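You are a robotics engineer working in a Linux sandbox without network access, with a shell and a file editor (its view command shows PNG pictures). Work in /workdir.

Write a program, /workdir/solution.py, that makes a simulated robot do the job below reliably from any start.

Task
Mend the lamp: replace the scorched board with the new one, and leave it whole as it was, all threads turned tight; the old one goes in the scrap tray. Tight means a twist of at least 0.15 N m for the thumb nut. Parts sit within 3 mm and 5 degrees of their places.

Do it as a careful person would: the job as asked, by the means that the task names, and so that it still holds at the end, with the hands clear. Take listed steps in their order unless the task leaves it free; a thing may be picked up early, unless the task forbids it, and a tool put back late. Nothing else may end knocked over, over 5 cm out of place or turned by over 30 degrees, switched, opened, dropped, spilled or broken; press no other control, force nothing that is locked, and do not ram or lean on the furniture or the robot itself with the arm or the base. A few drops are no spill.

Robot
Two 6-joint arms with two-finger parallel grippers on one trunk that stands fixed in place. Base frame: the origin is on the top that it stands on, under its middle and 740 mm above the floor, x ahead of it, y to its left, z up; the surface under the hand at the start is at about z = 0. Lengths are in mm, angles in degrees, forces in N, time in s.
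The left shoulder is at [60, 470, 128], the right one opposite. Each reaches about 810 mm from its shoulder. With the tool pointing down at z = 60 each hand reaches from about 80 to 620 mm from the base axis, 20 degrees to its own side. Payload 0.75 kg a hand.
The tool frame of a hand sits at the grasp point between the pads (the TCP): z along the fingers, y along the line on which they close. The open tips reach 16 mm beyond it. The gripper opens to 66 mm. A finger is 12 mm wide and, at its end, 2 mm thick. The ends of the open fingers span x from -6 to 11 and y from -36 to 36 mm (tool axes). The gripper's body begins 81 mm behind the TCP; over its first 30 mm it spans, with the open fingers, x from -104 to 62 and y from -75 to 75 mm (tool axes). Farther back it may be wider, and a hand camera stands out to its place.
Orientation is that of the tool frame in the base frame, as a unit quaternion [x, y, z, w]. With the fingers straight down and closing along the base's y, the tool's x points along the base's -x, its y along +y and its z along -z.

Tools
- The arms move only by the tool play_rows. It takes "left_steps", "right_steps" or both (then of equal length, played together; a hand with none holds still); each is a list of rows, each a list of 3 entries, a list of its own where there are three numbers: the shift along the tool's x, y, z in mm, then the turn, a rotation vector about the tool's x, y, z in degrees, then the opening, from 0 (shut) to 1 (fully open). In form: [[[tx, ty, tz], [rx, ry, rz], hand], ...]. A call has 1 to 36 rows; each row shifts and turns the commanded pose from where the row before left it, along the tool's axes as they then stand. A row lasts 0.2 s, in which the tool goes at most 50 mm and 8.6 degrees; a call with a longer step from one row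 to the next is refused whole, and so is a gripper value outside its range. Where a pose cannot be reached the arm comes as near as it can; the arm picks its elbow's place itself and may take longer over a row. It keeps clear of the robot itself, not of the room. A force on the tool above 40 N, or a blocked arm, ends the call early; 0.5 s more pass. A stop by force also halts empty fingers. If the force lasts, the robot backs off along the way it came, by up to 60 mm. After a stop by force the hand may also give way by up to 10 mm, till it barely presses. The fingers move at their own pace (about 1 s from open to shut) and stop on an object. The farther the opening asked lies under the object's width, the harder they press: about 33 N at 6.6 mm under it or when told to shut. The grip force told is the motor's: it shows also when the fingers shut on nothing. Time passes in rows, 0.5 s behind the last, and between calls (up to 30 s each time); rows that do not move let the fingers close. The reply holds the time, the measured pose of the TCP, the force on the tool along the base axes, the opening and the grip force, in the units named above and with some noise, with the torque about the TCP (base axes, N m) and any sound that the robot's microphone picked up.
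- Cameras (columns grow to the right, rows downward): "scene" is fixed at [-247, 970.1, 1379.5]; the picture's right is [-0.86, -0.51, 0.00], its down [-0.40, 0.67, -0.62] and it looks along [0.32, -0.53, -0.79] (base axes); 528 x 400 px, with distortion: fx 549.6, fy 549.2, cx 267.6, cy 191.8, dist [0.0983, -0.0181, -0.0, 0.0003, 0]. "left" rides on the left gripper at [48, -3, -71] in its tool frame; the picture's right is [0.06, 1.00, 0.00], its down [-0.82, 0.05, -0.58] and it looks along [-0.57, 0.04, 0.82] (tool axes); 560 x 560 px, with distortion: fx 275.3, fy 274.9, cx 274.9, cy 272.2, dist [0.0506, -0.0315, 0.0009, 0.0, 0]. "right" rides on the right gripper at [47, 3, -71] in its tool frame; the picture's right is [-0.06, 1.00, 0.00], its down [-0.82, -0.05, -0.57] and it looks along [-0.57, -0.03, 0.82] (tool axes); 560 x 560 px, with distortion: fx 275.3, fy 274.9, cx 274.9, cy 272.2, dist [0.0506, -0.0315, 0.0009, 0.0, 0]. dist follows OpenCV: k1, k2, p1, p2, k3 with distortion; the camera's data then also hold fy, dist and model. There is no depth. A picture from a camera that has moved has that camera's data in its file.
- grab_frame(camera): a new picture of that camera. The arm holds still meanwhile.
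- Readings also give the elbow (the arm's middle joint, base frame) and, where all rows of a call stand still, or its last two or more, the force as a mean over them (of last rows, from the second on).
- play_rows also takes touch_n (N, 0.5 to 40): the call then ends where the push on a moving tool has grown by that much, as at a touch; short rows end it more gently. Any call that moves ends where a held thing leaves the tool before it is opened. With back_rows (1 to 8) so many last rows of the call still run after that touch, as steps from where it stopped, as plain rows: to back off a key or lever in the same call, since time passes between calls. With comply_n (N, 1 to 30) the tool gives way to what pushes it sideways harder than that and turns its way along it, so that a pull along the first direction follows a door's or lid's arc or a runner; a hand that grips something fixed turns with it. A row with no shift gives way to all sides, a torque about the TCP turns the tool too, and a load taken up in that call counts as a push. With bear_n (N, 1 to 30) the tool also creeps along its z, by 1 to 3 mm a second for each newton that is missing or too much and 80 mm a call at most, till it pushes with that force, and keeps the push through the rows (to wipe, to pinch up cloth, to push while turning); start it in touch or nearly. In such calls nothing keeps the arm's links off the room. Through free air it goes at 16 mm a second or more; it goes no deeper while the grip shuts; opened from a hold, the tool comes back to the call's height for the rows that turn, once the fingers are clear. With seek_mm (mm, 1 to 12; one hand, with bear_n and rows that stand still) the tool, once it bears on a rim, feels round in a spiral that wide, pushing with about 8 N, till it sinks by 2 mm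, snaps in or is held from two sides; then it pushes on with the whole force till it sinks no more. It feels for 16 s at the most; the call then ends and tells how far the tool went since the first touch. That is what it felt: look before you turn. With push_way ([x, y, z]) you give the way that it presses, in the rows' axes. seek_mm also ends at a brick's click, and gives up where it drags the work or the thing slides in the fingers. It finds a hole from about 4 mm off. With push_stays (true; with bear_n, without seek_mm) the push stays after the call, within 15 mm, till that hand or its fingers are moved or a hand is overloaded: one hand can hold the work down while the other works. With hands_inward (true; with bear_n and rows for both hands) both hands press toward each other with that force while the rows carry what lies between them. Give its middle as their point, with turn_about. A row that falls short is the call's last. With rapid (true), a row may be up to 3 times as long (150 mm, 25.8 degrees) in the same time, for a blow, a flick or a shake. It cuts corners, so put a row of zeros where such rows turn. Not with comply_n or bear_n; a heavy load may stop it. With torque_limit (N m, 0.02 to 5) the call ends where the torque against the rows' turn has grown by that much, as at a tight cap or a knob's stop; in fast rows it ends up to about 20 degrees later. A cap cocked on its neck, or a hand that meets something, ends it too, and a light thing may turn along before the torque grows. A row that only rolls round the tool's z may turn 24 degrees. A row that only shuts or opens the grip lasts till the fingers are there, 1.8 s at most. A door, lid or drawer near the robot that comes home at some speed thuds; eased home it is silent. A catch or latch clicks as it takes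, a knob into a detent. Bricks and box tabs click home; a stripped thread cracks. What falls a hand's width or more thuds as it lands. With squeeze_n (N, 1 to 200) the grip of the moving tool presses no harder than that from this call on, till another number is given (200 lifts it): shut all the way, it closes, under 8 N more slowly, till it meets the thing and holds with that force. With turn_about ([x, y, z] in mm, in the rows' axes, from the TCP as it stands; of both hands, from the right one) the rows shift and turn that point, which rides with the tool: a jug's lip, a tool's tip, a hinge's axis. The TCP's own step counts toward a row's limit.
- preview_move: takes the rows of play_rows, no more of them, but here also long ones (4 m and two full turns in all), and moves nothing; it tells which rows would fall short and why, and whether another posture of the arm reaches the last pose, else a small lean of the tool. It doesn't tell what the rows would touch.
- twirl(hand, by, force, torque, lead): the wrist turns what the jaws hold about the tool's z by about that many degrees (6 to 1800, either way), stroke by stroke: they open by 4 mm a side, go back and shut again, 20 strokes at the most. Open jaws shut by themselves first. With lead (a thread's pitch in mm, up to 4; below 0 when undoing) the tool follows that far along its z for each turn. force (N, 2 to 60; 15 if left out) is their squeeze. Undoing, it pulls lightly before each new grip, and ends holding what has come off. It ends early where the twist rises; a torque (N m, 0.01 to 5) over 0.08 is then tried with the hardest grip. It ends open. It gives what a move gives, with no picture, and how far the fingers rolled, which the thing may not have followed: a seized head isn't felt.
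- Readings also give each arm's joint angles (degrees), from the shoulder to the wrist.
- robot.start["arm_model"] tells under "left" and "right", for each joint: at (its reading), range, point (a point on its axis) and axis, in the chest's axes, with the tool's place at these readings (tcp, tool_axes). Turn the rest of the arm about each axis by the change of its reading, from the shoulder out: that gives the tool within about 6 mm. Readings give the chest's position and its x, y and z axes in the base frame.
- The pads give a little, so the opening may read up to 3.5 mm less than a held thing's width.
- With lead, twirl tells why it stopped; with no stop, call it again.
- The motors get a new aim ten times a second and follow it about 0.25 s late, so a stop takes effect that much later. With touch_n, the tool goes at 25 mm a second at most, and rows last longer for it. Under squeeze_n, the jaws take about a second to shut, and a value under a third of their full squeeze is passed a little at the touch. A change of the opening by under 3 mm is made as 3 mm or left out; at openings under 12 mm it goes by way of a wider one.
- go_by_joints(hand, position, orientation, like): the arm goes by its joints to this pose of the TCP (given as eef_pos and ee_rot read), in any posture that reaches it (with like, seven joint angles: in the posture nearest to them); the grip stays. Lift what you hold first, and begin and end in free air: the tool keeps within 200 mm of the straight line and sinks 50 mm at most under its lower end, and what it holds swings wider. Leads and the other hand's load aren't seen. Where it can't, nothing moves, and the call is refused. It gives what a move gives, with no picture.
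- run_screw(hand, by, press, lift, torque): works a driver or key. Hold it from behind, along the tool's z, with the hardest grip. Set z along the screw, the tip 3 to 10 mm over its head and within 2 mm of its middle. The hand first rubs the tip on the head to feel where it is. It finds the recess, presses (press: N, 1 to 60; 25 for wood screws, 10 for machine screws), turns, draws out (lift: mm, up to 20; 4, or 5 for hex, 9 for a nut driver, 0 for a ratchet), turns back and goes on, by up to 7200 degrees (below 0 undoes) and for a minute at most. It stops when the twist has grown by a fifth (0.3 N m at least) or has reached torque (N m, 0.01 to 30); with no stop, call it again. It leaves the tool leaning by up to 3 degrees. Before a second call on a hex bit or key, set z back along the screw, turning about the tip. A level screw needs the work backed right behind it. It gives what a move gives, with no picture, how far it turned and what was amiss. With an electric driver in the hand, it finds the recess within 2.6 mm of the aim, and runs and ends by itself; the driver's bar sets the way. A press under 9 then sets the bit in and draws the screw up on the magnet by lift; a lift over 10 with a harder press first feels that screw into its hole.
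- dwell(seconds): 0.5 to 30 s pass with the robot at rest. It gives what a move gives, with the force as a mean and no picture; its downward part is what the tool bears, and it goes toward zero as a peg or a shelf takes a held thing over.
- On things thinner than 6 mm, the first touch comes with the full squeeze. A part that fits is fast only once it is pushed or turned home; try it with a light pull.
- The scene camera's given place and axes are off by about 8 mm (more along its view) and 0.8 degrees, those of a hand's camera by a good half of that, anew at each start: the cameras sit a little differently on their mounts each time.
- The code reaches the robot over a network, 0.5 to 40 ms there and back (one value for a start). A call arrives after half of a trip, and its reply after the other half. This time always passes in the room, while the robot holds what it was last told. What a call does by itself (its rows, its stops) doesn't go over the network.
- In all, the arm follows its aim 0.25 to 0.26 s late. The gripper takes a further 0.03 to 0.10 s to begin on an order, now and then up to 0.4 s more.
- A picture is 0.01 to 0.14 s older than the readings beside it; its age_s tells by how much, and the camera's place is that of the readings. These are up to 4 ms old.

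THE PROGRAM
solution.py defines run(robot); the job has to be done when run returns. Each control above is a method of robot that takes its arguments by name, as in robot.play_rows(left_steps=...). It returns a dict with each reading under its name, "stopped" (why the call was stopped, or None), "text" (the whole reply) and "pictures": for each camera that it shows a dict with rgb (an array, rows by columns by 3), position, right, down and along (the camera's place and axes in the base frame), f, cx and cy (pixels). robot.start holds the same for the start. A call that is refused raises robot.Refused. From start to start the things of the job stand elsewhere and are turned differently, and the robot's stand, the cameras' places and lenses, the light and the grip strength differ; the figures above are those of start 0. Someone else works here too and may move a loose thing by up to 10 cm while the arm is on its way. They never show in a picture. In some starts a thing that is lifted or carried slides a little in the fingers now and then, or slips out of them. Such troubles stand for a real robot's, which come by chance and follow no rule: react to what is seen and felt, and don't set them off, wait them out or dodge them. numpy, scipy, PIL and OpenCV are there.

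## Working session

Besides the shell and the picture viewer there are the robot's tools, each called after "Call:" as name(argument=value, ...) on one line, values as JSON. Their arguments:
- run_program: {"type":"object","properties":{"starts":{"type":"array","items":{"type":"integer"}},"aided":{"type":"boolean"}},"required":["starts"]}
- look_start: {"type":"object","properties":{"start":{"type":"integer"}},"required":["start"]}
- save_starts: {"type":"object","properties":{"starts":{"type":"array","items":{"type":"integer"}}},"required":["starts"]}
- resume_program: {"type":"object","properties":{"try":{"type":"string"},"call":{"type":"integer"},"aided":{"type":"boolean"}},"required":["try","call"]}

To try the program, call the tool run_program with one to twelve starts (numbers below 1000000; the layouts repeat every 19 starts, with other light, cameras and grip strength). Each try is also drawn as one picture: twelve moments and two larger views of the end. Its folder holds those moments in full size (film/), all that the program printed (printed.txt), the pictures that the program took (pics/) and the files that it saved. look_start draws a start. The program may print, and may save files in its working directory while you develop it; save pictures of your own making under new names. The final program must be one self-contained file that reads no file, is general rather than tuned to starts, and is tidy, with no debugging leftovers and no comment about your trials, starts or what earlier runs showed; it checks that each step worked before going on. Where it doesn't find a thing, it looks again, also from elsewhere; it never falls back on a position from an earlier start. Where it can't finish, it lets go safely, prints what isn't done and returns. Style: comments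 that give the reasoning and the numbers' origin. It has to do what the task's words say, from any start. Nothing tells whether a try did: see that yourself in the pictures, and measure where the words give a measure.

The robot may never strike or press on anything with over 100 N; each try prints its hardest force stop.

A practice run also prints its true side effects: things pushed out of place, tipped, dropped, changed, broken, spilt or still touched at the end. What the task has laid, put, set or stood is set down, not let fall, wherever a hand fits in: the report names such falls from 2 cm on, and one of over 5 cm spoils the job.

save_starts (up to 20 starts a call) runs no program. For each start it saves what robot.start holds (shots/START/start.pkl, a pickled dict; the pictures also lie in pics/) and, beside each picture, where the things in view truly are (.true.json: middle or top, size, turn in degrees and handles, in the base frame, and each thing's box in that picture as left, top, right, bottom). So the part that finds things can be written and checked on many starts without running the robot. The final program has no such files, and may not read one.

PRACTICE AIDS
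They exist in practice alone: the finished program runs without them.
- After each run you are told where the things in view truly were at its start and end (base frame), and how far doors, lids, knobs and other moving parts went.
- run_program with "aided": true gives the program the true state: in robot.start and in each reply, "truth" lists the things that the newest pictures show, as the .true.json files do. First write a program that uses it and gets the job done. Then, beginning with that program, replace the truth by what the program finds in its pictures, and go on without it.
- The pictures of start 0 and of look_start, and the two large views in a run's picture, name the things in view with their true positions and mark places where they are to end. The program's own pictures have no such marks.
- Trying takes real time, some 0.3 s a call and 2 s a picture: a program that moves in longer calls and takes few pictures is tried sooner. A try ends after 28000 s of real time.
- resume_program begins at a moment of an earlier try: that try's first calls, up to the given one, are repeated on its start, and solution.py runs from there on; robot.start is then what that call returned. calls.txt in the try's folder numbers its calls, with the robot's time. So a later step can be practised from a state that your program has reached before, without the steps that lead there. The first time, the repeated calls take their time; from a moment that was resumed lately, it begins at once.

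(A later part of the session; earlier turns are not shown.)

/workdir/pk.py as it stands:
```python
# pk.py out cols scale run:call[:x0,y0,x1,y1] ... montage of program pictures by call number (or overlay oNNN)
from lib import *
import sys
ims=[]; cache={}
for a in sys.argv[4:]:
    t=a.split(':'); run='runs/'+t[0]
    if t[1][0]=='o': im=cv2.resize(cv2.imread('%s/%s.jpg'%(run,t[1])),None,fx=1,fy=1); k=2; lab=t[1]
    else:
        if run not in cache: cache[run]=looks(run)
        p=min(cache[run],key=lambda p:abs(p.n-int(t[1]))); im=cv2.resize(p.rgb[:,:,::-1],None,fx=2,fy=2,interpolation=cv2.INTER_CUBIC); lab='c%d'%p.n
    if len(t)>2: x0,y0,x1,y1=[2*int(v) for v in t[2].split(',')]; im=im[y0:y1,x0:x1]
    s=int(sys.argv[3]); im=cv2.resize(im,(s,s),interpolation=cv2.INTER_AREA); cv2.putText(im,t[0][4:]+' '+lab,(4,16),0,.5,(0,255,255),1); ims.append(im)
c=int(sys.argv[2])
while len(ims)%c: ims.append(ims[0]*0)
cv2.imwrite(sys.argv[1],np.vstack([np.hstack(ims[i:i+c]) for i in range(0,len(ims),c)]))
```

Call:
run_program(starts=[250,251,252,253,254,255,256,257,258,259,260,261])

```text
start 250: the program ran to its end; ended at 861 s after 634 calls; force stops 0; side effects: none; picture: runs/053_start250/film.png
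truly, at the start (base frame, mm): lamp case middle [246.0, 160.0, 33.0], turned -164.0 degrees; new board middle [346.0, 307.0, 6.0], turned -42.0 degrees; lamp reflector middle [246.0, 160.0, 41.0], turned -164.0 degrees; lamp lens middle [246.0, 160.0, 57.0], turned -164.0 degrees; thumb nut middle [345.0, 188.0, 63.0], turned -164.0 degrees; thumb nut middle [148.0, 131.0, 63.0], turned -164.0 degrees; scrap tray top [289.0, -184.0, 4.0], turned -81.0 degrees; leaflet middle [598.0, 179.0, 133.0], turned -100.0 degrees; scrap tray middle [289.0, -184.0, 14.0], turned -81.0 degrees
truly, at the end (base frame, mm): lamp case middle [244.0, 166.0, 33.0], turned -164.0 degrees; lamp reflector middle [244.0, 166.0, 41.0], turned -163.0 degrees; lamp lens middle [244.0, 166.0, 57.0], turned -163.0 degrees; thumb nut middle [343.0, 195.0, 63.0], turned 96.0 degrees; thumb nut middle [145.0, 137.0, 63.0], turned 76.0 degrees; scorched board middle [289.0, -183.0, 10.0], turned -81.0 degrees; scrap tray top [289.0, -184.0, 4.0], turned -81.0 degrees; scrap tray middle [289.0, -184.0, 14.0], turned -81.0 degrees

start 251: the program ran to its end; ended at 837 s after 617 calls; force stops 0; side effects: none; picture: runs/053_start251/film.png
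truly, at the start (base frame, mm): lamp case middle [337.0, 148.0, 33.0], turned -78.0 degrees; new board middle [204.0, 23.0, 6.0], turned 75.0 degrees; lamp reflector middle [337.0, 148.0, 41.0], turned -78.0 degrees; lamp lens middle [337.0, 148.0, 57.0], turned -78.0 degrees; thumb nut middle [316.0, 249.0, 63.0], turned -78.0 degrees; thumb nut middle [357.0, 47.0, 63.0], turned -78.0 degrees; scrap tray top [289.0, -267.0, 4.0], turned -82.0 degrees; leaflet middle [565.0, 26.0, 133.0], turned -94.0 degrees; scrap tray middle [289.0, -267.0, 14.0], turned -82.0 degrees
truly, at the end (base frame, mm): lamp case middle [327.0, 149.0, 33.0], turned -81.0 degrees; lamp reflector middle [327.0, 150.0, 41.0], turned -81.0 degrees; lamp lens middle [327.0, 149.0, 57.0], turned -81.0 degrees; thumb nut middle [311.0, 251.0, 63.0], turned 157.0 degrees; thumb nut middle [344.0, 47.0, 63.0], turned 158.0 degrees; scorched board middle [296.0, -266.0, 10.0], turned -82.0 degrees; scrap tray top [296.0, -265.0, 4.0], turned -82.0 degrees; scrap tray middle [296.0, -265.0, 14.0], turned -82.0 degrees

start 252: the program ran to its end; ended at 810 s after 585 calls; force stops 0; side effects: none; picture: runs/053_start252/film.png
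truly, at the start (base frame, mm): lamp case middle [372.0, 190.0, 33.0], turned -97.0 degrees; new board middle [78.0, 339.0, 6.0], turned -169.0 degrees; lamp reflector middle [372.0, 190.0, 41.0], turned -97.0 degrees; lamp lens middle [372.0, 190.0, 57.0], turned -97.0 degrees; thumb nut middle [384.0, 292.0, 63.0], turned -97.0 degrees; thumb nut middle [360.0, 87.0, 63.0], turned -97.0 degrees; scrap tray top [182.0, 116.0, 4.0], turned 99.0 degrees; scrap tray middle [182.0, 116.0, 14.0], turned 99.0 degrees; leaflet middle [568.0, 38.0, 133.0], turned -92.0 degrees
truly, at the end (base frame, mm): lamp case middle [367.0, 191.0, 33.0], turned -97.0 degrees; lamp reflector middle [367.0, 192.0, 41.0], turned -98.0 degrees; lamp lens middle [367.0, 192.0, 57.0], turned -98.0 degrees; thumb nut middle [380.0, 293.0, 63.0], turned 118.0 degrees; thumb nut middle [354.0, 89.0, 63.0], turned 142.0 degrees; scorched board middle [182.0, 116.0, 10.0], turned -81.0 degrees; scrap tray top [182.0, 116.0, 4.0], turned 99.0 degrees; scrap tray middle [182.0, 116.0, 14.0], turned 99.0 degrees

start 253: the program ran to its end; ended at 962 s after 705 calls; force stops 0; side effects: none; picture: runs/053_start253/film.png
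truly, at the start (base frame, mm): lamp case middle [416.0, 74.0, 33.0], turned -95.0 degrees; new board middle [174.0, 229.0, 6.0], turned 160.0 degrees; lamp reflector middle [416.0, 74.0, 41.0], turned -95.0 degrees; lamp lens middle [416.0, 74.0, 57.0], turned -95.0 degrees; thumb nut middle [424.0, 176.0, 63.0], turned -95.0 degrees; thumb nut middle [408.0, -29.0, 63.0], turned -95.0 degrees; scrap tray top [218.0, -213.0, 4.0], turned 63.0 degrees; scrap tray middle [218.0, -213.0, 14.0], turned 63.0 degrees; leaflet middle [669.0, -6.0, 133.0], turned -86.0 degrees
truly, at the end (base frame, mm): lamp case middle [423.0, 78.0, 33.0], turned -94.0 degrees; lamp reflector middle [423.0, 77.0, 41.0], turned -94.0 degrees; lamp lens middle [423.0, 77.0, 57.0], turned -94.0 degrees; thumb nut middle [430.0, 181.0, 63.0], turned 120.0 degrees; thumb nut middle [416.0, -24.0, 63.0], turned 125.0 degrees; scorched board middle [213.0, -211.0, 10.0], turned -117.0 degrees; scrap tray top [215.0, -211.0, 4.0], turned 62.0 degrees; scrap tray middle [215.0, -211.0, 14.0], turned 62.0 degrees

start 254: the program ran to its end; ended at 1030 s after 735 calls; force stops 0; side effects: none; picture: runs/053_start254/film.png
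truly, at the start (base frame, mm): lamp case middle [430.0, -37.0, 33.0], turned -125.0 degrees; new board middle [252.0, 128.0, 6.0], turned 103.0 degrees; lamp reflector middle [430.0, -37.0, 41.0], turned -125.0 degrees; lamp lens middle [430.0, -37.0, 57.0], turned -125.0 degrees; thumb nut middle [489.0, 48.0, 63.0], turned -125.0 degrees; thumb nut middle [371.0, -121.0, 63.0], turned -125.0 degrees; scrap tray top [407.0, -322.0, 4.0], turned -58.0 degrees; scrap tray middle [407.0, -322.0, 14.0], turned -58.0 degrees; leaflet middle [670.0, -21.0, 133.0], turned -94.0 degrees
truly, at the end (base frame, mm): lamp case middle [432.0, -44.0, 33.0], turned -126.0 degrees; lamp reflector middle [432.0, -44.0, 41.0], turned -126.0 degrees; lamp lens middle [433.0, -43.0, 57.0], turned -126.0 degrees; thumb nut middle [492.0, 40.0, 63.0], turned 85.0 degrees; thumb nut middle [371.0, -127.0, 63.0], turned 107.0 degrees; scorched board middle [406.0, -322.0, 10.0], turned 122.0 degrees; scrap tray top [407.0, -322.0, 4.0], turned -58.0 degrees; scrap tray middle [407.0, -322.0, 14.0], turned -58.0 degrees

start 255: the program ran to its end; ended at 869 s after 625 calls; force stops 0; side effects: none; picture: runs/053_start255/film.png
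truly, at the start (base frame, mm): lamp case middle [211.0, 46.0, 33.0], turned -110.0 degrees; new board middle [235.0, 281.0, 6.0], turned -27.0 degrees; lamp reflector middle [211.0, 46.0, 41.0], turned -110.0 degrees; lamp lens middle [211.0, 46.0, 57.0], turned -110.0 degrees; thumb nut middle [245.0, 143.0, 63.0], turned -110.0 degrees; thumb nut middle [176.0, -51.0, 63.0], turned -110.0 degrees; scrap tray top [327.0, -257.0, 4.0], turned -59.0 degrees; scrap tray middle [327.0, -257.0, 14.0], turned -59.0 degrees; leaflet middle [592.0, 41.0, 133.0], turned -101.0 degrees
truly, at the end (base frame, mm): lamp case middle [200.0, 52.0, 33.0], turned -114.0 degrees; lamp reflector middle [200.0, 53.0, 41.0], turned -114.0 degrees; lamp lens middle [200.0, 52.0, 57.0], turned -114.0 degrees; thumb nut middle [242.0, 146.0, 63.0], turned 101.0 degrees; thumb nut middle [158.0, -42.0, 63.0], turned 99.0 degrees; scorched board middle [328.0, -257.0, 10.0], turned -59.0 degrees; scrap tray top [327.0, -257.0, 4.0], turned -59.0 degrees; scrap tray middle [327.0, -257.0, 14.0], turned -59.0 degrees

start 256: the program ran to its end; ended at 1004 s after 745 calls; force stops 0; side effects: none; picture: runs/053_start256/film.png
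truly, at the start (base frame, mm): lamp case middle [333.0, 29.0, 33.0], turned -156.0 degrees; new board middle [221.0, 384.0, 6.0], turned -88.0 degrees; lamp reflector middle [333.0, 29.0, 41.0], turned -156.0 degrees; lamp lens middle [333.0, 29.0, 57.0], turned -156.0 degrees; thumb nut middle [427.0, 71.0, 63.0], turned -156.0 degrees; thumb nut middle [239.0, -13.0, 63.0], turned -156.0 degrees; scrap tray top [174.0, -203.0, 4.0], turned -56.0 degrees; scrap tray middle [174.0, -203.0, 14.0], turned -56.0 degrees; leaflet middle [625.0, 181.0, 133.0], turned -89.0 degrees
truly, at the end (base frame, mm): lamp case middle [328.0, 39.0, 33.0], turned -156.0 degrees; lamp reflector middle [327.0, 39.0, 41.0], turned -156.0 degrees; lamp lens middle [327.0, 39.0, 57.0], turned -156.0 degrees; thumb nut middle [422.0, 81.0, 63.0], turned 35.0 degrees; thumb nut middle [233.0, -3.0, 63.0], turned 122.0 degrees; scorched board middle [173.0, -202.0, 10.0], turned 124.0 degrees; scrap tray top [174.0, -203.0, 4.0], turned -56.0 degrees; scrap tray middle [174.0, -203.0, 14.0], turned -56.0 degrees

start 257: the program ran to its end; ended at 889 s after 645 calls; force stops 0; side effects: none; picture: runs/053_start257/film.png
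truly, at the start (base frame, mm): lamp case middle [242.0, 99.0, 33.0], turned -107.0 degrees; new board middle [403.0, 206.0, 6.0], turned -120.0 degrees; lamp reflector middle [242.0, 99.0, 41.0], turned -107.0 degrees; lamp lens middle [242.0, 99.0, 57.0], turned -107.0 degrees; thumb nut middle [272.0, 198.0, 63.0], turned -107.0 degrees; thumb nut middle [212.0, 1.0, 63.0], turned -107.0 degrees; scrap tray top [243.0, -225.0, 4.0], turned -124.0 degrees; scrap tray middle [243.0, -225.0, 14.0], turned -124.0 degrees; leaflet middle [608.0, 11.0, 133.0], turned -101.0 degrees
truly, at the end (base frame, mm): lamp case middle [236.0, 103.0, 33.0], turned -110.0 degrees; lamp reflector middle [236.0, 104.0, 41.0], turned -110.0 degrees; lamp lens middle [236.0, 104.0, 57.0], turned -110.0 degrees; thumb nut middle [272.0, 200.0, 63.0], turned 121.0 degrees; thumb nut middle [200.0, 7.0, 63.0], turned 122.0 degrees; scorched board middle [242.0, -224.0, 10.0], turned -124.0 degrees; scrap tray top [243.0, -225.0, 4.0], turned -124.0 degrees; scrap tray middle [243.0, -225.0, 14.0], turned -124.0 degrees

start 258: the program ran to its end; ended at 853 s after 641 calls; force stops 0; side effects: none; picture: runs/053_start258/film.png
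truly, at the start (base frame, mm): lamp case middle [263.0, 96.0, 33.0], turned -77.0 degrees; new board middle [302.0, 404.0, 6.0], turned 119.0 degrees; lamp reflector middle [263.0, 96.0, 41.0], turned -77.0 degrees; lamp lens middle [263.0, 96.0, 57.0], turned -77.0 degrees; thumb nut middle [240.0, 197.0, 63.0], turned -77.0 degrees; thumb nut middle [285.0, -4.0, 63.0], turned -77.0 degrees; scrap tray top [257.0, -199.0, 4.0], turned -116.0 degrees; scrap tray middle [257.0, -199.0, 14.0], turned -116.0 degrees; leaflet middle [634.0, 209.0, 133.0], turned -101.0 degrees
truly, at the end (base frame, mm): lamp case middle [255.0, 99.0, 33.0], turned -80.0 degrees; lamp reflector middle [255.0, 99.0, 41.0], turned -80.0 degrees; lamp lens middle [255.0, 99.0, 57.0], turned -79.0 degrees; thumb nut middle [236.0, 200.0, 63.0], turned 148.0 degrees; thumb nut middle [274.0, -3.0, 63.0], turned 146.0 degrees; scorched board middle [257.0, -199.0, 10.0], turned -116.0 degrees; scrap tray top [257.0, -199.0, 4.0], turned -116.0 degrees; scrap tray middle [257.0, -199.0, 14.0], turned -116.0 degrees

start 259: the program ran to its end; ended at 880 s after 665 calls; force stops 0; side effects: none; picture: runs/053_start259/film.png
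truly, at the start (base frame, mm): lamp case middle [339.0, 129.0, 33.0], turned -112.0 degrees; new board middle [223.0, 398.0, 6.0], turned 123.0 degrees; lamp reflector middle [339.0, 129.0, 41.0], turned -112.0 degrees; lamp lens middle [339.0, 129.0, 57.0], turned -112.0 degrees; thumb nut middle [378.0, 224.0, 63.0], turned -112.0 degrees; thumb nut middle [300.0, 33.0, 63.0], turned -112.0 degrees; scrap tray top [245.0, -191.0, 4.0], turned -82.0 degrees; scrap tray middle [245.0, -191.0, 14.0], turned -82.0 degrees; leaflet middle [571.0, 111.0, 133.0], turned -84.0 degrees
truly, at the end (base frame, mm): lamp case middle [331.0, 133.0, 33.0], turned -114.0 degrees; lamp reflector middle [332.0, 132.0, 41.0], turned -114.0 degrees; lamp lens middle [332.0, 133.0, 57.0], turned -114.0 degrees; thumb nut middle [373.0, 227.0, 63.0], turned 107.0 degrees; thumb nut middle [290.0, 39.0, 63.0], turned 108.0 degrees; scorched board middle [242.0, -191.0, 10.0], turned -82.0 degrees; scrap tray top [242.0, -191.0, 4.0], turned -82.0 degrees; scrap tray middle [242.0, -191.0, 14.0], turned -82.0 degrees

start 260: the program ran to its end; ended at 946 s after 699 calls; force stops 0; side effects: none; picture: runs/053_start260/film.png
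truly, at the start (base frame, mm): lamp case middle [311.0, 41.0, 33.0], turned -68.0 degrees; new board middle [297.0, 317.0, 6.0], turned -124.0 degrees; lamp reflector middle [311.0, 41.0, 41.0], turned -68.0 degrees; lamp lens middle [311.0, 41.0, 57.0], turned -68.0 degrees; thumb nut middle [272.0, 137.0, 63.0], turned -68.0 degrees; thumb nut middle [349.0, -54.0, 63.0], turned -68.0 degrees; scrap tray top [235.0, -251.0, 4.0], turned -128.0 degrees; scrap tray middle [235.0, -251.0, 14.0], turned -128.0 degrees; leaflet middle [620.0, -18.0, 133.0], turned -73.0 degrees
truly, at the end (base frame, mm): lamp case middle [310.0, 43.0, 33.0], turned -67.0 degrees; lamp reflector middle [311.0, 43.0, 41.0], turned -67.0 degrees; lamp lens middle [311.0, 42.0, 57.0], turned -67.0 degrees; thumb nut middle [271.0, 138.0, 63.0], turned 150.0 degrees; thumb nut middle [350.0, -52.0, 63.0], turned 155.0 degrees; scorched board middle [232.0, -249.0, 10.0], turned -128.0 degrees; scrap tray top [232.0, -248.0, 4.0], turned -128.0 degrees; scrap tray middle [232.0, -248.0, 14.0], turned -128.0 degrees

start 261: the program ran to its end; ended at 858 s after 633 calls; force stops 0; side effects: none; picture: runs/053_start261/film.png
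truly, at the start (base frame, mm): lamp case middle [188.0, 87.0, 33.0], turned -93.0 degrees; new board middle [302.0, 322.0, 6.0], turned 145.0 degrees; lamp reflector middle [188.0, 87.0, 41.0], turned -93.0 degrees; lamp lens middle [188.0, 87.0, 57.0], turned -93.0 degrees; thumb nut middle [193.0, 189.0, 63.0], turned -93.0 degrees; thumb nut middle [183.0, -16.0, 63.0], turned -93.0 degrees; scrap tray top [211.0, -201.0, 4.0], turned -70.0 degrees; scrap tray middle [211.0, -201.0, 14.0], turned -70.0 degrees; leaflet middle [504.0, 151.0, 133.0], turned -90.0 degrees
truly, at the end (base frame, mm): lamp case middle [184.0, 88.0, 33.0], turned -94.0 degrees; lamp reflector middle [184.0, 88.0, 41.0], turned -94.0 degrees; lamp lens middle [185.0, 88.0, 57.0], turned -94.0 degrees; thumb nut middle [191.0, 191.0, 63.0], turned 152.0 degrees; thumb nut middle [177.0, -15.0, 63.0], turned 122.0 degrees; scorched board middle [210.0, -201.0, 10.0], turned -70.0 degrees; scrap tray top [211.0, -201.0, 4.0], turned -70.0 degrees; scrap tray middle [211.0, -201.0, 14.0], turned -70.0 degrees; leaflet middle [504.0, 151.0, 133.0], turned -90.0 degrees
```

```bash
cd /workdir; for s in 250 251 252 253 254 255 256 257 258 259 260 261; do echo "== $s"; grep -hE "Could not|Not done|twists|drawn|Traceback|fallen|mended|sound|heard" runs/053_start$s/log.txt | cut -c1-200; done
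```

```text
== 250
Could not fit the new board: stopped in row 6 (left hand): the held thing left the tool; the commanded pose is now the measured one.
twists [0.02, 0.03, 0.03, 0.13, 0.22, 0.28] 19.2
twists [0.28] 19.2
The lamp is mended.
== 251
twists [0.16, 0.2, 0.26] 19.2
twists [0.29] 19.6
The lamp is mended.
== 252
drawn [-0.49  0.69  3.34  0.11  0.1  -0.17] [-0.4, 8.4, 2.3]
twists [0.11, 0.2, 0.3] 19.0
twists [0.27] 19.0
The lamp is mended.
== 253
twists [0.17, 0.27] 19.1
twists [0.03, 0.05, 0.03, 0.04, 0.03, 0.05, 0.02, 0.03, 0.08, 0.04, 0.02, 0.01] 19.1
twists [0.22, 0.28] 19.8
The lamp is mended.
== 254
twists [0.3] 19.4
twists [0.25, 0.25, 0.28] 19.6
The lamp is mended.
== 255
twists [0.23, 0.3] 19.1
twists [0.43] 19.3
The lamp is mended.
== 256
Could not take off the first nut: the first nut is not to be seen in the fingers.
Could not take off the second nut: the second nut is not to be seen in the fingers.
Could not lay the scorched board in the scrap tray: the scorched board does not come off.
twists [0.25, 0.24, 0.24] 20.0
twists [0.0, 0.12, 0.3] 19.2
The lamp is mended.
== 257
twists [0.33] 19.2
twists [0.18, 0.23, 0.26] 19.2
The lamp is mended.
== 258
twists [0.29] 19.2
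twists [0.33] 19.4
The lamp is mended.
== 259
Could not take off the lens: stopped in row 7 (left hand): the held thing left the tool; the commanded pose is now the measured one.
Could not fit the new board: the new board does not go on.
twists [0.01, -0.05, 0.03, 0.16, 0.26] 19.1
twists [0.29] 20.1
The lamp is mended.
== 260
twists [0.21, 0.24, 0.25] 19.2
twists [0.21, 0.22, 0.14, 0.15, 0.07, 0.04, -0.08, 0.02, 0.21, 0.22, 0.33] 19.2
The lamp is mended.
== 261
twists [0.34] 19.4
twists [0.21, 0.26] 19.2
The lamp is mended.
```

View /workdir/runs/053_start256/film.png

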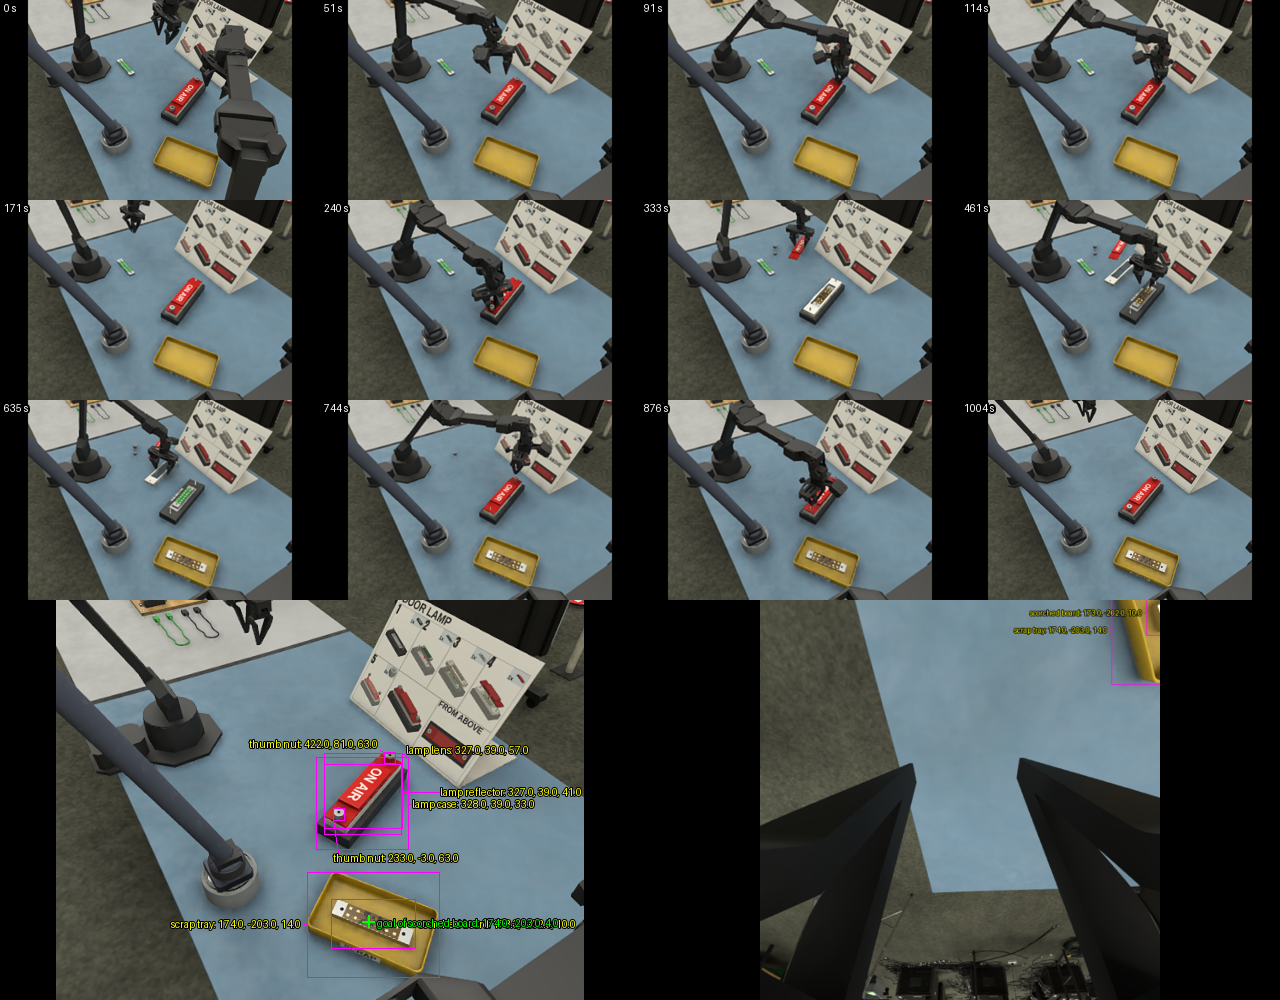

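```bash
cd /workdir; grep -n -B12 -A10 "Could not take off the first nut" runs/053_start256/log.txt | cut -c1-200; grep -n -B8 -A8 "Could not take off the second nut" runs/053_start256/log.txt | cut -c1-200;  grep -n -B8 -A8 "does not come off" runs/053_start256/log.txt | cut -c1-200
```

```text
34-regrip 57.5 19.2 [-0.75  0.6  -0.17]
35-    fit 195 c77 first nut 0.91 41 [ 1.04 -0.36  0.87 -0.   -0.   -0.  ] 0.01s
36-regrip 58.4 19.8 [-0.37  0.2  -0.4 ]
37-    fit 196 c82 first nut 0.9 41 [ 0.97  0.01  0.54 -0.    0.   -0.  ] 0.01s
38-regrip 58.9 19.8 [ 0.65 -0.36  0.29]
39-    fit 197 c88 first nut 0.88 38 [ 0.74  0.49  0.92  0.    0.   -0.  ] 0.01s
40-regrip 59.9 19.6 [-0.37  0.15 -1.22]
41-lift first nut [ 0.49 -0.44 13.78 -0.26 -0.22  0.01] [2.0, -1.7, -5.0]
42-    fit 198 c96 first nut 0.9 28 [ 0.94 -0.03  1.12 -0.03 -0.86  0.  ] 0.01s
43-    fit 206 c100 first nut 0.72 21 [-0.13  0.01 -0.11 -0.02  0.67 -0.  ] 0.09s
44-    fit 214 c102 first nut 0.39 15 [ 0.15  0.01 -0.23 -0.01  0.09  0.  ] 0.06s
45-    fit 221 c102 first nut 0.39 15 [ 0.2   0.01 -0.29 -0.    0.09  0.  ] 0.07s
46:Could not take off the first nut: the first nut is not to be seen in the fingers.
47-STEP 1 take off the first nut call 107 t 170
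48-    fit 229 c108 first nut 0.77 23 [-0.24  0.    0.22 -0.02  0.29 -0.  ] 0.06s
49-    fit 237 c112 first nut 0.72 23 [-0.05 -0.01 -0.03 -0.03  0.43 -0.  ] 0.11s
50-    fit 245 c114 first nut 0.53 18 [ 0.15  0.04 -0.12  0.02 -0.18 -0.  ] 0.07s
51-    fit 252 c114 first nut 0.53 18 [ 0.22  0.04 -0.15  0.02 -0.35 -0.  ] 0.08s
52-lower first nut 6 [7.13 7.16] [-1.76 -0.3  -1.14  0.05  0.14 -0.2 ]
53-    fit 260 c116 first nut 0.51 17 [ 0.31 -0.04 -0.52  0.    0.    0.  ] 0.09s
54-    fit 267 c116 first nut 0.51 17 [ 0.64 -0.02 -0.79  0.   -0.53  0.  ] 0.08s
55-lower first nut -1.5 [-1.36 -1.33] [-1.33 -0.23  1.35  0.03  0.13 -0.15]
56-    fit 274 c119 first nut 0.83 39 [ 0.06 -0.06 -0.7  -0.    0.    0.  ] 0.09s
73-    fit 307 c173 second nut 0.88 37 [ 0.67  0.75  0.99  0.    0.   -0.  ] 0.01s
74-regrip 59.4 19.6 [ 0.17  0.24 -1.31]
75-    fit 308 c180 second nut 0.9 41 [ 0.99  0.55  0.92 -0.    0.   -0.  ] 0.01s
76-regrip 60.3 19.6 [ 0.59 -0.53  0.71]
77-lift second nut [ 0.71 -0.67 14.25 -0.29  0.08 -0.28] [0.1, 0.7, -4.9]
78-    fit 309 c187 second nut 0.9 28 [-0.37  0.19  0.94 -0.15 -1.93  0.  ] 0.01s
79-    fit 317 c191 second nut 0.49 17 [-0.16 -0.02  0.09 -0.06  0.53 -0.  ] 0.07s
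80-    fit 324 c191 second nut 0.49 17 [-0.39 -0.02  0.31 -0.06  0.89 -0.  ] 0.08s
81:Could not take off the second nut: the second nut is not to be seen in the fingers.
82-STEP 2 take off the second nut call 196 t 291
83-    fit 332 c197 second nut 0.63 21 [-0.27 -0.04  0.09 -0.07  0.86 -0.  ] 0.06s
84-    fit 340 c201 second nut 0.56 19 [-0.22 -0.02  0.32 -0.04 -0.04 -0.  ] 0.06s
85-    fit 347 c201 second nut 0.56 19 [-0.26 -0.02  0.35 -0.04  0.03 -0.  ] 0.07s
86-    fit 355 c203 second nut 0.67 21 [ 0.14  0.03 -0.2  -0.03 -0.01  0.  ] 0.06s
87-lower second nut 6 [6.5  6.47] [-0.25  0.14 -0.48  0.28 -0.15  0.05]
88-    fit 363 c205 second nut 0.64 21 [ 0.25  0.01 -0.39 -0.   -0.1   0.  ] 0.07s
89-lower second nut -1.5 [-0.97 -0.96] [-0.91 -0.02  0.96  0.21  0.02 -0.02]
127-    spot 420 c295 scrap tray 0.96 76 [ 184.77 -212.77   -4.38] -56.7 2.3 0.16s
128-    spot 421 c297 scrap tray 0.98 109 [ 186.03 -210.31    0.71] -56.7 3.0 0.12s
129-cal right 5 [  0.    -0.31   0.04   2.64  -0.71  -2.15   0.    -0.02  -0.01  -0.17  -0.02  -0.1  -16.87  -5.38   1.62] 3.0
130-    fit 446 c302 scorched board 0.45 107 [ 9.26 -9.26  1.82  0.01  0.02 -0.3 ] 0.44s
131-    spot 447 c305 lamp case 0.87 336 [325.08  40.38   1.41] -155.8 0.1 0.19s
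132-    fit 448 c310 scorched board 0.98 224 [-0.47  0.01  1.85  0.   -0.01  0.05] 0.02s
133-    fit 449 c312 scorched board 0.95 191 [-0.09 -0.04  0.43 -0.01 -0.01 -0.03] 0.04s
134-lift scorched board [ 0.14 -1.02  8.05 -0.35  0.01  0.09] [-5.4, -10.9, -4.4]
135:Could not lay the scorched board in the scrap tray: the scorched board does not come off.
136-STEP 5 lay the scorched board in the scrap tray call 323 t 450
137-    fit 468 c329 scorched board 0.94 211 [10.88  2.18 -1.87  0.01 -0.03 -0.43] 0.31s
138-    fit 469 c335 scorched board 0.94 227 [-0.08 -0.06  0.03  0.01 -0.02  0.03] 0.02s
139-    fit 470 c337 scorched board 0.94 203 [ 0.21 -0.43  0.06  0.01 -0.03  0.06] 0.03s
140-lift scorched board [ 0.32 -0.53 12.35 -0.01  0.06  0.03] [-0.2, 0.3, -6.7]
141-    fit 471 c343 scorched board 0.92 164 [ 0.27 -0.04  0.25  0.19  0.05  0.07] 0.02s
142-    fit 472 c348 scorched board 0.97 202 [ 0.04  0.07  0.08  0.24 -0.19 -0.09] 0.01s
143-    fit 473 c350 scorched board 0.98 204 [ 0.    0.   -0.01  0.1   0.02  0.04] 0.01s
```

```bash
cd /workdir; grep -n -B8 -A25 "Could not" runs/053_start250/log.txt | cut -c1-220; echo; grep -n -B8 -A16 "Could not" runs/053_start259/log.txt | cut -c1-220
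```

```text
137-    fit 324 c314 scorched board 0.99 205 [-0.   -0.01  0.01 -0.1   0.05  0.01] 0.02s
138-lower scorched board -1.5 [0.41 0.42] [-0.21 -0.29 -0.42  0.04 -0.2   0.15]
139-    fit 325 c317 scorched board 0.99 225 [-0.44  0.23  0.36  0.    0.02 -0.09] 0.05s
140-STEP 6 fit the new board call 319 t 452
141-CHECKPOINT 6 call 319 t 452.2
142-    fit 326 c324 new board 0.99 244 [ 2.02  0.72  1.19 -0.   -0.04 -0.05] 0.04s
143-    fit 327 c326 new board 0.99 204 [ 0.21  0.35  0.23  0.   -0.03  0.1 ] 0.04s
144-  [call 328 play_rows t=463] {} stopped in row 6 (left hand): the held thing left the tool; the commanded pose is now the measured one
145:Could not fit the new board: stopped in row 6 (left hand): the held thing left the tool; the commanded pose is now the measured one.
146-STEP 6 fit the new board call 334 t 471
147-    fit 328 c339 new board 0.99 247 [-0.52  0.63  1.15 -0.   -0.06  0.14] 0.03s
148-    fit 329 c341 new board 0.99 212 [ 0.39  0.13  0.31 -0.   -0.04 -0.07] 0.02s
149-    fit 330 c344 new board 0.87 178 [ 0.14 -0.01 -0.33  0.02 -0.36  0.03] 0.01s
150-    fit 331 c348 lamp case 0.93 56 [-0.28 -0.84  0.2  -0.    0.01 -0.08] 0.03s
151-    fit 332 c348 lamp case alone 0.93 56 [-0.01 -0.01  0.   -0.    0.    0.01] 0.02s
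152-    fit 333 c349 new board 0.99 191 [-0.09  0.01  0.19  0.08  0.36  0.14] 0.02s
153-    fit 334 c353 new board 0.99 200 [-0.02  0.14  0.11  0.27  0.02  0.09] 0.01s
154-    fit 335 c360 new board 0.99 196 [ 0.   -0.07 -0.    0.01  0.03 -0.1 ] 0.02s
155-lower new board 1.5 [0.95 1.04] [-0.07 -0.15  0.5   0.04  0.06  0.03]
156-    fit 336 c362 new board 0.97 195 [-0.01 -0.    0.03 -0.03 -0.01 -0.01] 0.01s
157-lower new board -1.5 [-0.03  0.29] [-0.01 -0.19 -0.13  0.1   0.2  -0.18]
158-    fit 337 c365 lamp case 0.98 362 [0.38 0.12 0.21 0.04 0.02 0.22] 0.03s
159-    fit 338 c365 lamp case alone 0.94 136 [-0.21  0.04  0.02  0.    0.01  0.02] 0.02s
160-    fit 339 c365 new board 0.95 228 [-0.21  0.15 -0.07  0.    0.02 -0.05] 0.02s
161-STEP 7 put back the reflector call 365 t 504
162-CHECKPOINT 7 call 365 t 503.5
163-    fit 340 c371 reflector 0.97 166 [-0.24 -0.07  0.11  0.01  0.11  0.  ] 0.02s
164-    fit 341 c373 reflector 0.97 158 [-0.25 -0.15 -0.32  0.01  0.16 -0.03] 0.02s
165-    fit 342 c377 reflector 0.93 139 [ 0.25 -0.05 -0.23  0.04  0.42 -0.01] 0.02s
166-    fit 343 c381 lamp case 0.98 130 [-0.07 -0.68  0.17  0.03  0.03 -0.03] 0.04s
167-    fit 344 c381 lamp case alone 0.97 66 [-0.02  0.11  0.01 -0.    0.02 -0.03] 0.02s
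168-    fit 345 c382 reflector 0.94 139 [ 0.1   0.02  0.04  0.01  0.01 -0.01] 0.01s
169-    fit 346 c386 reflector 0.94 141 [-0.21 -0.05 -0.06 -0.12 -0.07  0.02] 0.01s
170-    fit 347 c390 reflector 0.97 145 [ 0.28  0.06  0.12  0.26  0.06 -0.02] 0.01s

75-    fit 280 c174 second nut 0.86 27 [-0.03  0.02  0.05  0.01 -0.05  0.  ] 0.01s
76-lower second nut -1.5 [0.98 0.96] [-0.56 -0.26 -0.97  0.04 -0.06  0.25]
77-    fit 281 c177 second nut 0.96 44 [ 1.08  0.45  0.05  0.   -0.    0.  ] 0.01s
78-STEP 3 take off the lens call 177 t 268
79-CHECKPOINT 3 call 177 t 267.5
80-    fit 282 c182 lens 0.97 194 [-0.12 -0.93 -0.84  0.01  0.09 -0.29] 0.02s
81-    fit 283 c184 lens 0.97 181 [-0.28 -0.23  0.24  0.01  0.14  0.13] 0.03s
82-  [call 187 play_rows t=282] {} stopped in row 7 (left hand): the held thing left the tool; the commanded pose is now the measured one
83:Could not take off the lens: stopped in row 7 (left hand): the held thing left the tool; the commanded pose is now the measured one.
84-STEP 3 take off the lens call 192 t 287
85-    fit 284 c196 lens 0.97 151 [ 0.28  0.51 -0.4   0.01  0.04 -0.07] 0.03s
86-    fit 285 c198 lens 0.97 179 [-0.44 -0.1   0.41  0.02  0.14  0.07] 0.03s
87-lift lens [-0.31  0.31 10.65  0.08  0.09 -0.02] [0.4, -0.7, -6.3]
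88-    fit 286 c205 lens  0.98 167 [0.2  0.12 0.08 0.19 0.18 0.  ] 0.03s
89-depth 19.50557670551693 0.9800677830536696
90-    fit 287 c207 lens 0.98 167 [0.18 0.1  0.1  0.06 0.21 0.02] 0.02s
91-    fit 288 c212 lens 0.98 166 [-0.02  0.02  0.07  0.36  0.01 -0.  ] 0.02s
92-    fit 289 c214 lens 0.98 166 [-0.01 -0.    0.01  0.05  0.   -0.01] 0.02s
93-lower lens 6 [5.31 5.6 ] [-0.73 -0.61  0.55  0.02  0.09 -0.09]
94-    fit 290 c216 lens 0.98 166 [ 0.01  0.    0.    0.03 -0.11 -0.  ] 0.02s
95-lower lens -1.5 [0.94 2.27] [-0.74 -0.54 -1.6  -0.09  0.43 -0.05]
96-    fit 291 c219 lens 0.99 191 [ 0.75  0.38  1.6  -0.   -0.13  0.06] 0.03s
97-STEP 4 take off the reflector call 219 t 315
98-CHECKPOINT 4 call 219 t 315.4
99-    fit 292 c225 reflector 0.92 157 [-0.67 -1.32 -0.69  0.01  0.08 -0.26] 0.01s
--
145-    fit 351 c339 new board 0.99 197 [-0.01  0.39 -0.08  0.   -0.06  0.02] 0.02s
146-    fit 352 c342 new board 0.99 186 [-0.17  0.    0.13  0.1  -0.01 -0.01] 0.02s
147-    fit 353 c346 lamp case 0.98 106 [-0.81 -0.32  0.41  0.05  0.06 -0.29] 0.03s
148-    fit 354 c346 lamp case alone 0.97 107 [-0.01  0.    0.    0.02  0.02  0.01] 0.02s
149-    fit 355 c347 new board 0.99 182 [-0.    0.02  0.06  0.17  0.1   0.01] 0.02s
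150-    fit 356 c351 new board 0.99 194 [ 0.01 -0.05  0.   -0.04 -0.05  0.02] 0.01s
151-    fit 357 c358 new board 0.99 190 [-0.03 -0.04  0.03 -0.09  0.2   0.01] 0.02s
152-lower new board 1.5 [6.48 6.01] [-0.26  0.66 -4.74 -0.23  0.06 -0.33]
153:Could not fit the new board: the new board does not go on.
154-STEP 6 fit the new board call 363 t 497
155-    fit 358 c364 new board 0.99 181 [ 0.03  0.09 -0.2  -0.03 -0.2  -0.11] 0.02s
156-    fit 359 c367 lamp case 0.97 106 [ 0.   -0.22 -0.35  0.05  0.05 -0.04] 0.05s
157-    fit 360 c367 lamp case alone 0.97 106 [-0.01 -0.   -0.    0.02  0.02  0.01] 0.04s
158-    fit 361 c368 new board 0.99 182 [-0.03 -0.02  0.11  0.1   0.15  0.05] 0.01s
159-    fit 362 c372 new board 0.99 190 [-0.01 -0.05  0.1  -0.1   0.08  0.04] 0.01s
160-    fit 363 c375 new board 0.99 192 [-0.    0.09  0.13  0.2   0.12  0.04] 0.01s
161-lower new board 1.5 [1.65 1.29] [ 0.61 -0.56  0.03 -0.12  0.18 -0.05]
162-    fit 364 c377 new board 0.99 188 [-0.02  0.01  0.01  0.07  0.11 -0.01] 0.01s
163-lower new board -1.5 [ 0.33 -0.08] [-0.06  0.25 -0.12 -0.06  0.39 -0.17]
164-    fit 365 c380 lamp case 0.98 312 [ 0.39 -0.36 -0.6  -0.1   0.02  0.09] 0.04s
165-    fit 366 c380 lamp case alone 0.88 130 [ 0.03 -0.06  0.03  0.02  0.01  0.01] 0.03s
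166-    fit 367 c380 new board 0.99 222 [-0.03  0.53  0.    0.01  0.05  0.03] 0.02s
167-STEP 7 put back the reflector call 380 t 511
168-CHECKPOINT 7 call 380 t 511.2
169-    fit 368 c386 reflector 0.97 158 [-0.19  0.07 -0.02 -0.02 -0.02  0.01] 0.03s
```

```bash
cd /workdir; grep -n -A22 "STEP 9" runs/051_start243/log.txt | head -50 | cut -c1-200; python3 pk.py v/a.png 3 420 053_start256:100 053_start256:102 053_start256:191 053_start256:114 053_start256:116 053_start256:201
```

```text
182:STEP 9 turn the first nut tight call 410 t 559
183-CHECKPOINT 9 call 410 t 559.3
184-    fit 380 c415 first nut 0.9 42 [-0.02  0.03 -0.27 -0.    0.    0.  ] 0.01s
185-    fit 387 c417 first nut 0.5 26 [ 0.28 -0.14  0.65  0.   -0.   -0.  ] 0.07s
186-    fit 395 c420 first nut 0.64 20 [-0.23  0.04  0.27 -0.03  0.37 -0.  ] 0.05s
187-    fit 402 c425 lamp case 0.71 140 [-0.2   1.09 -0.09  0.    0.05 -0.05] 0.27s
188-    fit 403 c425 lamp case alone 0.26 14 [ 0.04 -0.08 -0.    0.    0.   -0.02] 0.01s
189-    fit 411 c426 first nut 0.78 25 [-0.22 -0.02  0.33 -0.   -0.14 -0.  ] 0.05s
190-    fit 419 c430 first nut 0.81 26 [-0.07 -0.02  0.06 -0.01  0.16 -0.  ] 0.05s
191-    fit 434 c444 first nut 0.45 12 [-3.18  0.17 -1.32  0.   -1.42 -0.  ] 0.09s
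192-lower first nut -1.5 [-2.26 -1.71] [ 1.72 -1.61  1.99  1.22  1.3  -0.06]
193-    fit 441 c447 lamp case 0.78 123 [-0.1   0.4   0.14  0.    0.02 -0.21] 0.29s
194-    fit 442 c447 lamp case alone 0.67 15 [ 0.03 -0.08 -0.    0.    0.    0.02] 0.01s
195-    fit 449 c447 first nut 0.18 7 [-0.56  0.36 -0.31 -0.    0.    0.  ] 0.05s
196-Could not turn the first nut tight: the first nut does not sit in its place.
197:STEP 9 turn the first nut tight call 451 t 605
198-    fit 456 c455 first nut 0.21 6 [-0.04  0.55 -0.03 -0.    0.    0.  ] 0.05s
199-    spot 465 c457 first nut 0.35 15 [476.84 274.39   0.08] 10.0 0.0 0.13s
200-    spot 482 c475 first nut 0.5 20 [325.48 428.1    0.26] 5.0 0.0 0.28s
201-    spot 499 c475 first nut 0.35 16 [326.39 429.19   0.1 ] 5.0 0.0 0.29s
202-    spot 516 c475 first nut 0.48 23 [329.1  429.76   0.12] 5.0 0.0 0.28s
203-    spot 525 c475 first nut 0.51 24 [328.29 429.6   -0.05] 5.0 0.0 0.17s
204-Could not turn the first nut tight: the first nut is not to be seen.
205:STEP 9 turn the first nut tight call 479 t 640
206-    fit 532 c483 first nut 0.2 6 [-0.06  0.53 -0.03 -0.    0.    0.  ] 0.06s
207-    spot 541 c485 first nut 0.36 15 [477.13 274.74  -0.06] -0.0 0.0 0.15s
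208-    spot 550 c503 first nut 0.42 14 [326.55 427.54   0.16] 5.0 0.0 0.17s
209-    spot 559 c503 first nut 0.33 16 [327.23 428.64   0.05] 5.0 0.0 0.17s
210-    spot 576 c503 first nut 0.48 23 [328.92 429.35   0.13] 5.0 0.0 0.27s
211-    spot 585 c503 first nut 0.28 15 [329.01 425.45   0.08] 5.0 0.0 0.17s
212-Could not turn the first nut tight: the first nut is not to be seen.
213:STEP 9 turn the first nut tight call 507 t 677
214-    fit 592 c511 first nut 0.21 7 [ 0.26  0.61 -0.03 -0.    0.    0.  ] 0.05s
215-    spot 601 c513 first nut 0.36 15 [477.29 274.42  -0.05] -0.0 0.0 0.13s
216-    spot 618 c531 first nut 0.64 18 [325.4  427.74   0.07] 5.0 0.0 0.25s
217-    spot 627 c531 first nut 0.32 16 [326.75 428.73   0.12] 5.0 0.0 0.16s
218-    spot 636 c531 first nut 0.47 22 [329.21 430.03   0.12] 5.0 0.0 0.15s
219-    spot 653 c531 first nut 0.56 27 [327.9  429.93  -0.02] 5.0 0.0 0.24s
220-    fit 660 c536 first nut 0.35 13 [-0.62  0.34 -0.2  -0.    0.    0.  ] 0.07s
221-    spot 669 c539 first nut 0.48 22 [329.11 429.96   0.08] 5.0 0.0 0.11s
222-    spot 678 c541 first nut 0.39 18 [328.56 430.14   0.11] 5.0 0.0 0.11s
223-    spot 687 c543 first nut 0.52 24 [327.62 429.92  -0.16] 5.0 0.0 0.12s
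224-    spot 696 c557 first nut 0.43 13 [325.09 427.65   0.19] 5.0 0.0 0.16s
225-    spot 705 c557 first nut 0.29 14 [326.78 428.58   0.04] 5.0 0.0 0.16s
226-    spot 722 c557 first nut 0.44 20 [328.7  429.74   0.12] 5.0 0.0 0.25s
227-    spot 731 c557 first nut 0.5 26 [328.28 430.11  -0.03] 5.0 0.0 0.16s
228-Could not turn the first nut tight: the first nut is not to be seen.
229:STEP 9 turn the first nut tight call 561 t 750
230-    fit 744 c566 first nut 0.33 16 [ 1.39 -4.27 -0.19  0.    0.    0.  ] 0.12s
231-    spot 753 c569 first nut 0.41 19 [328.31 430.03   0.12] 5.0 0.0 0.11s
```

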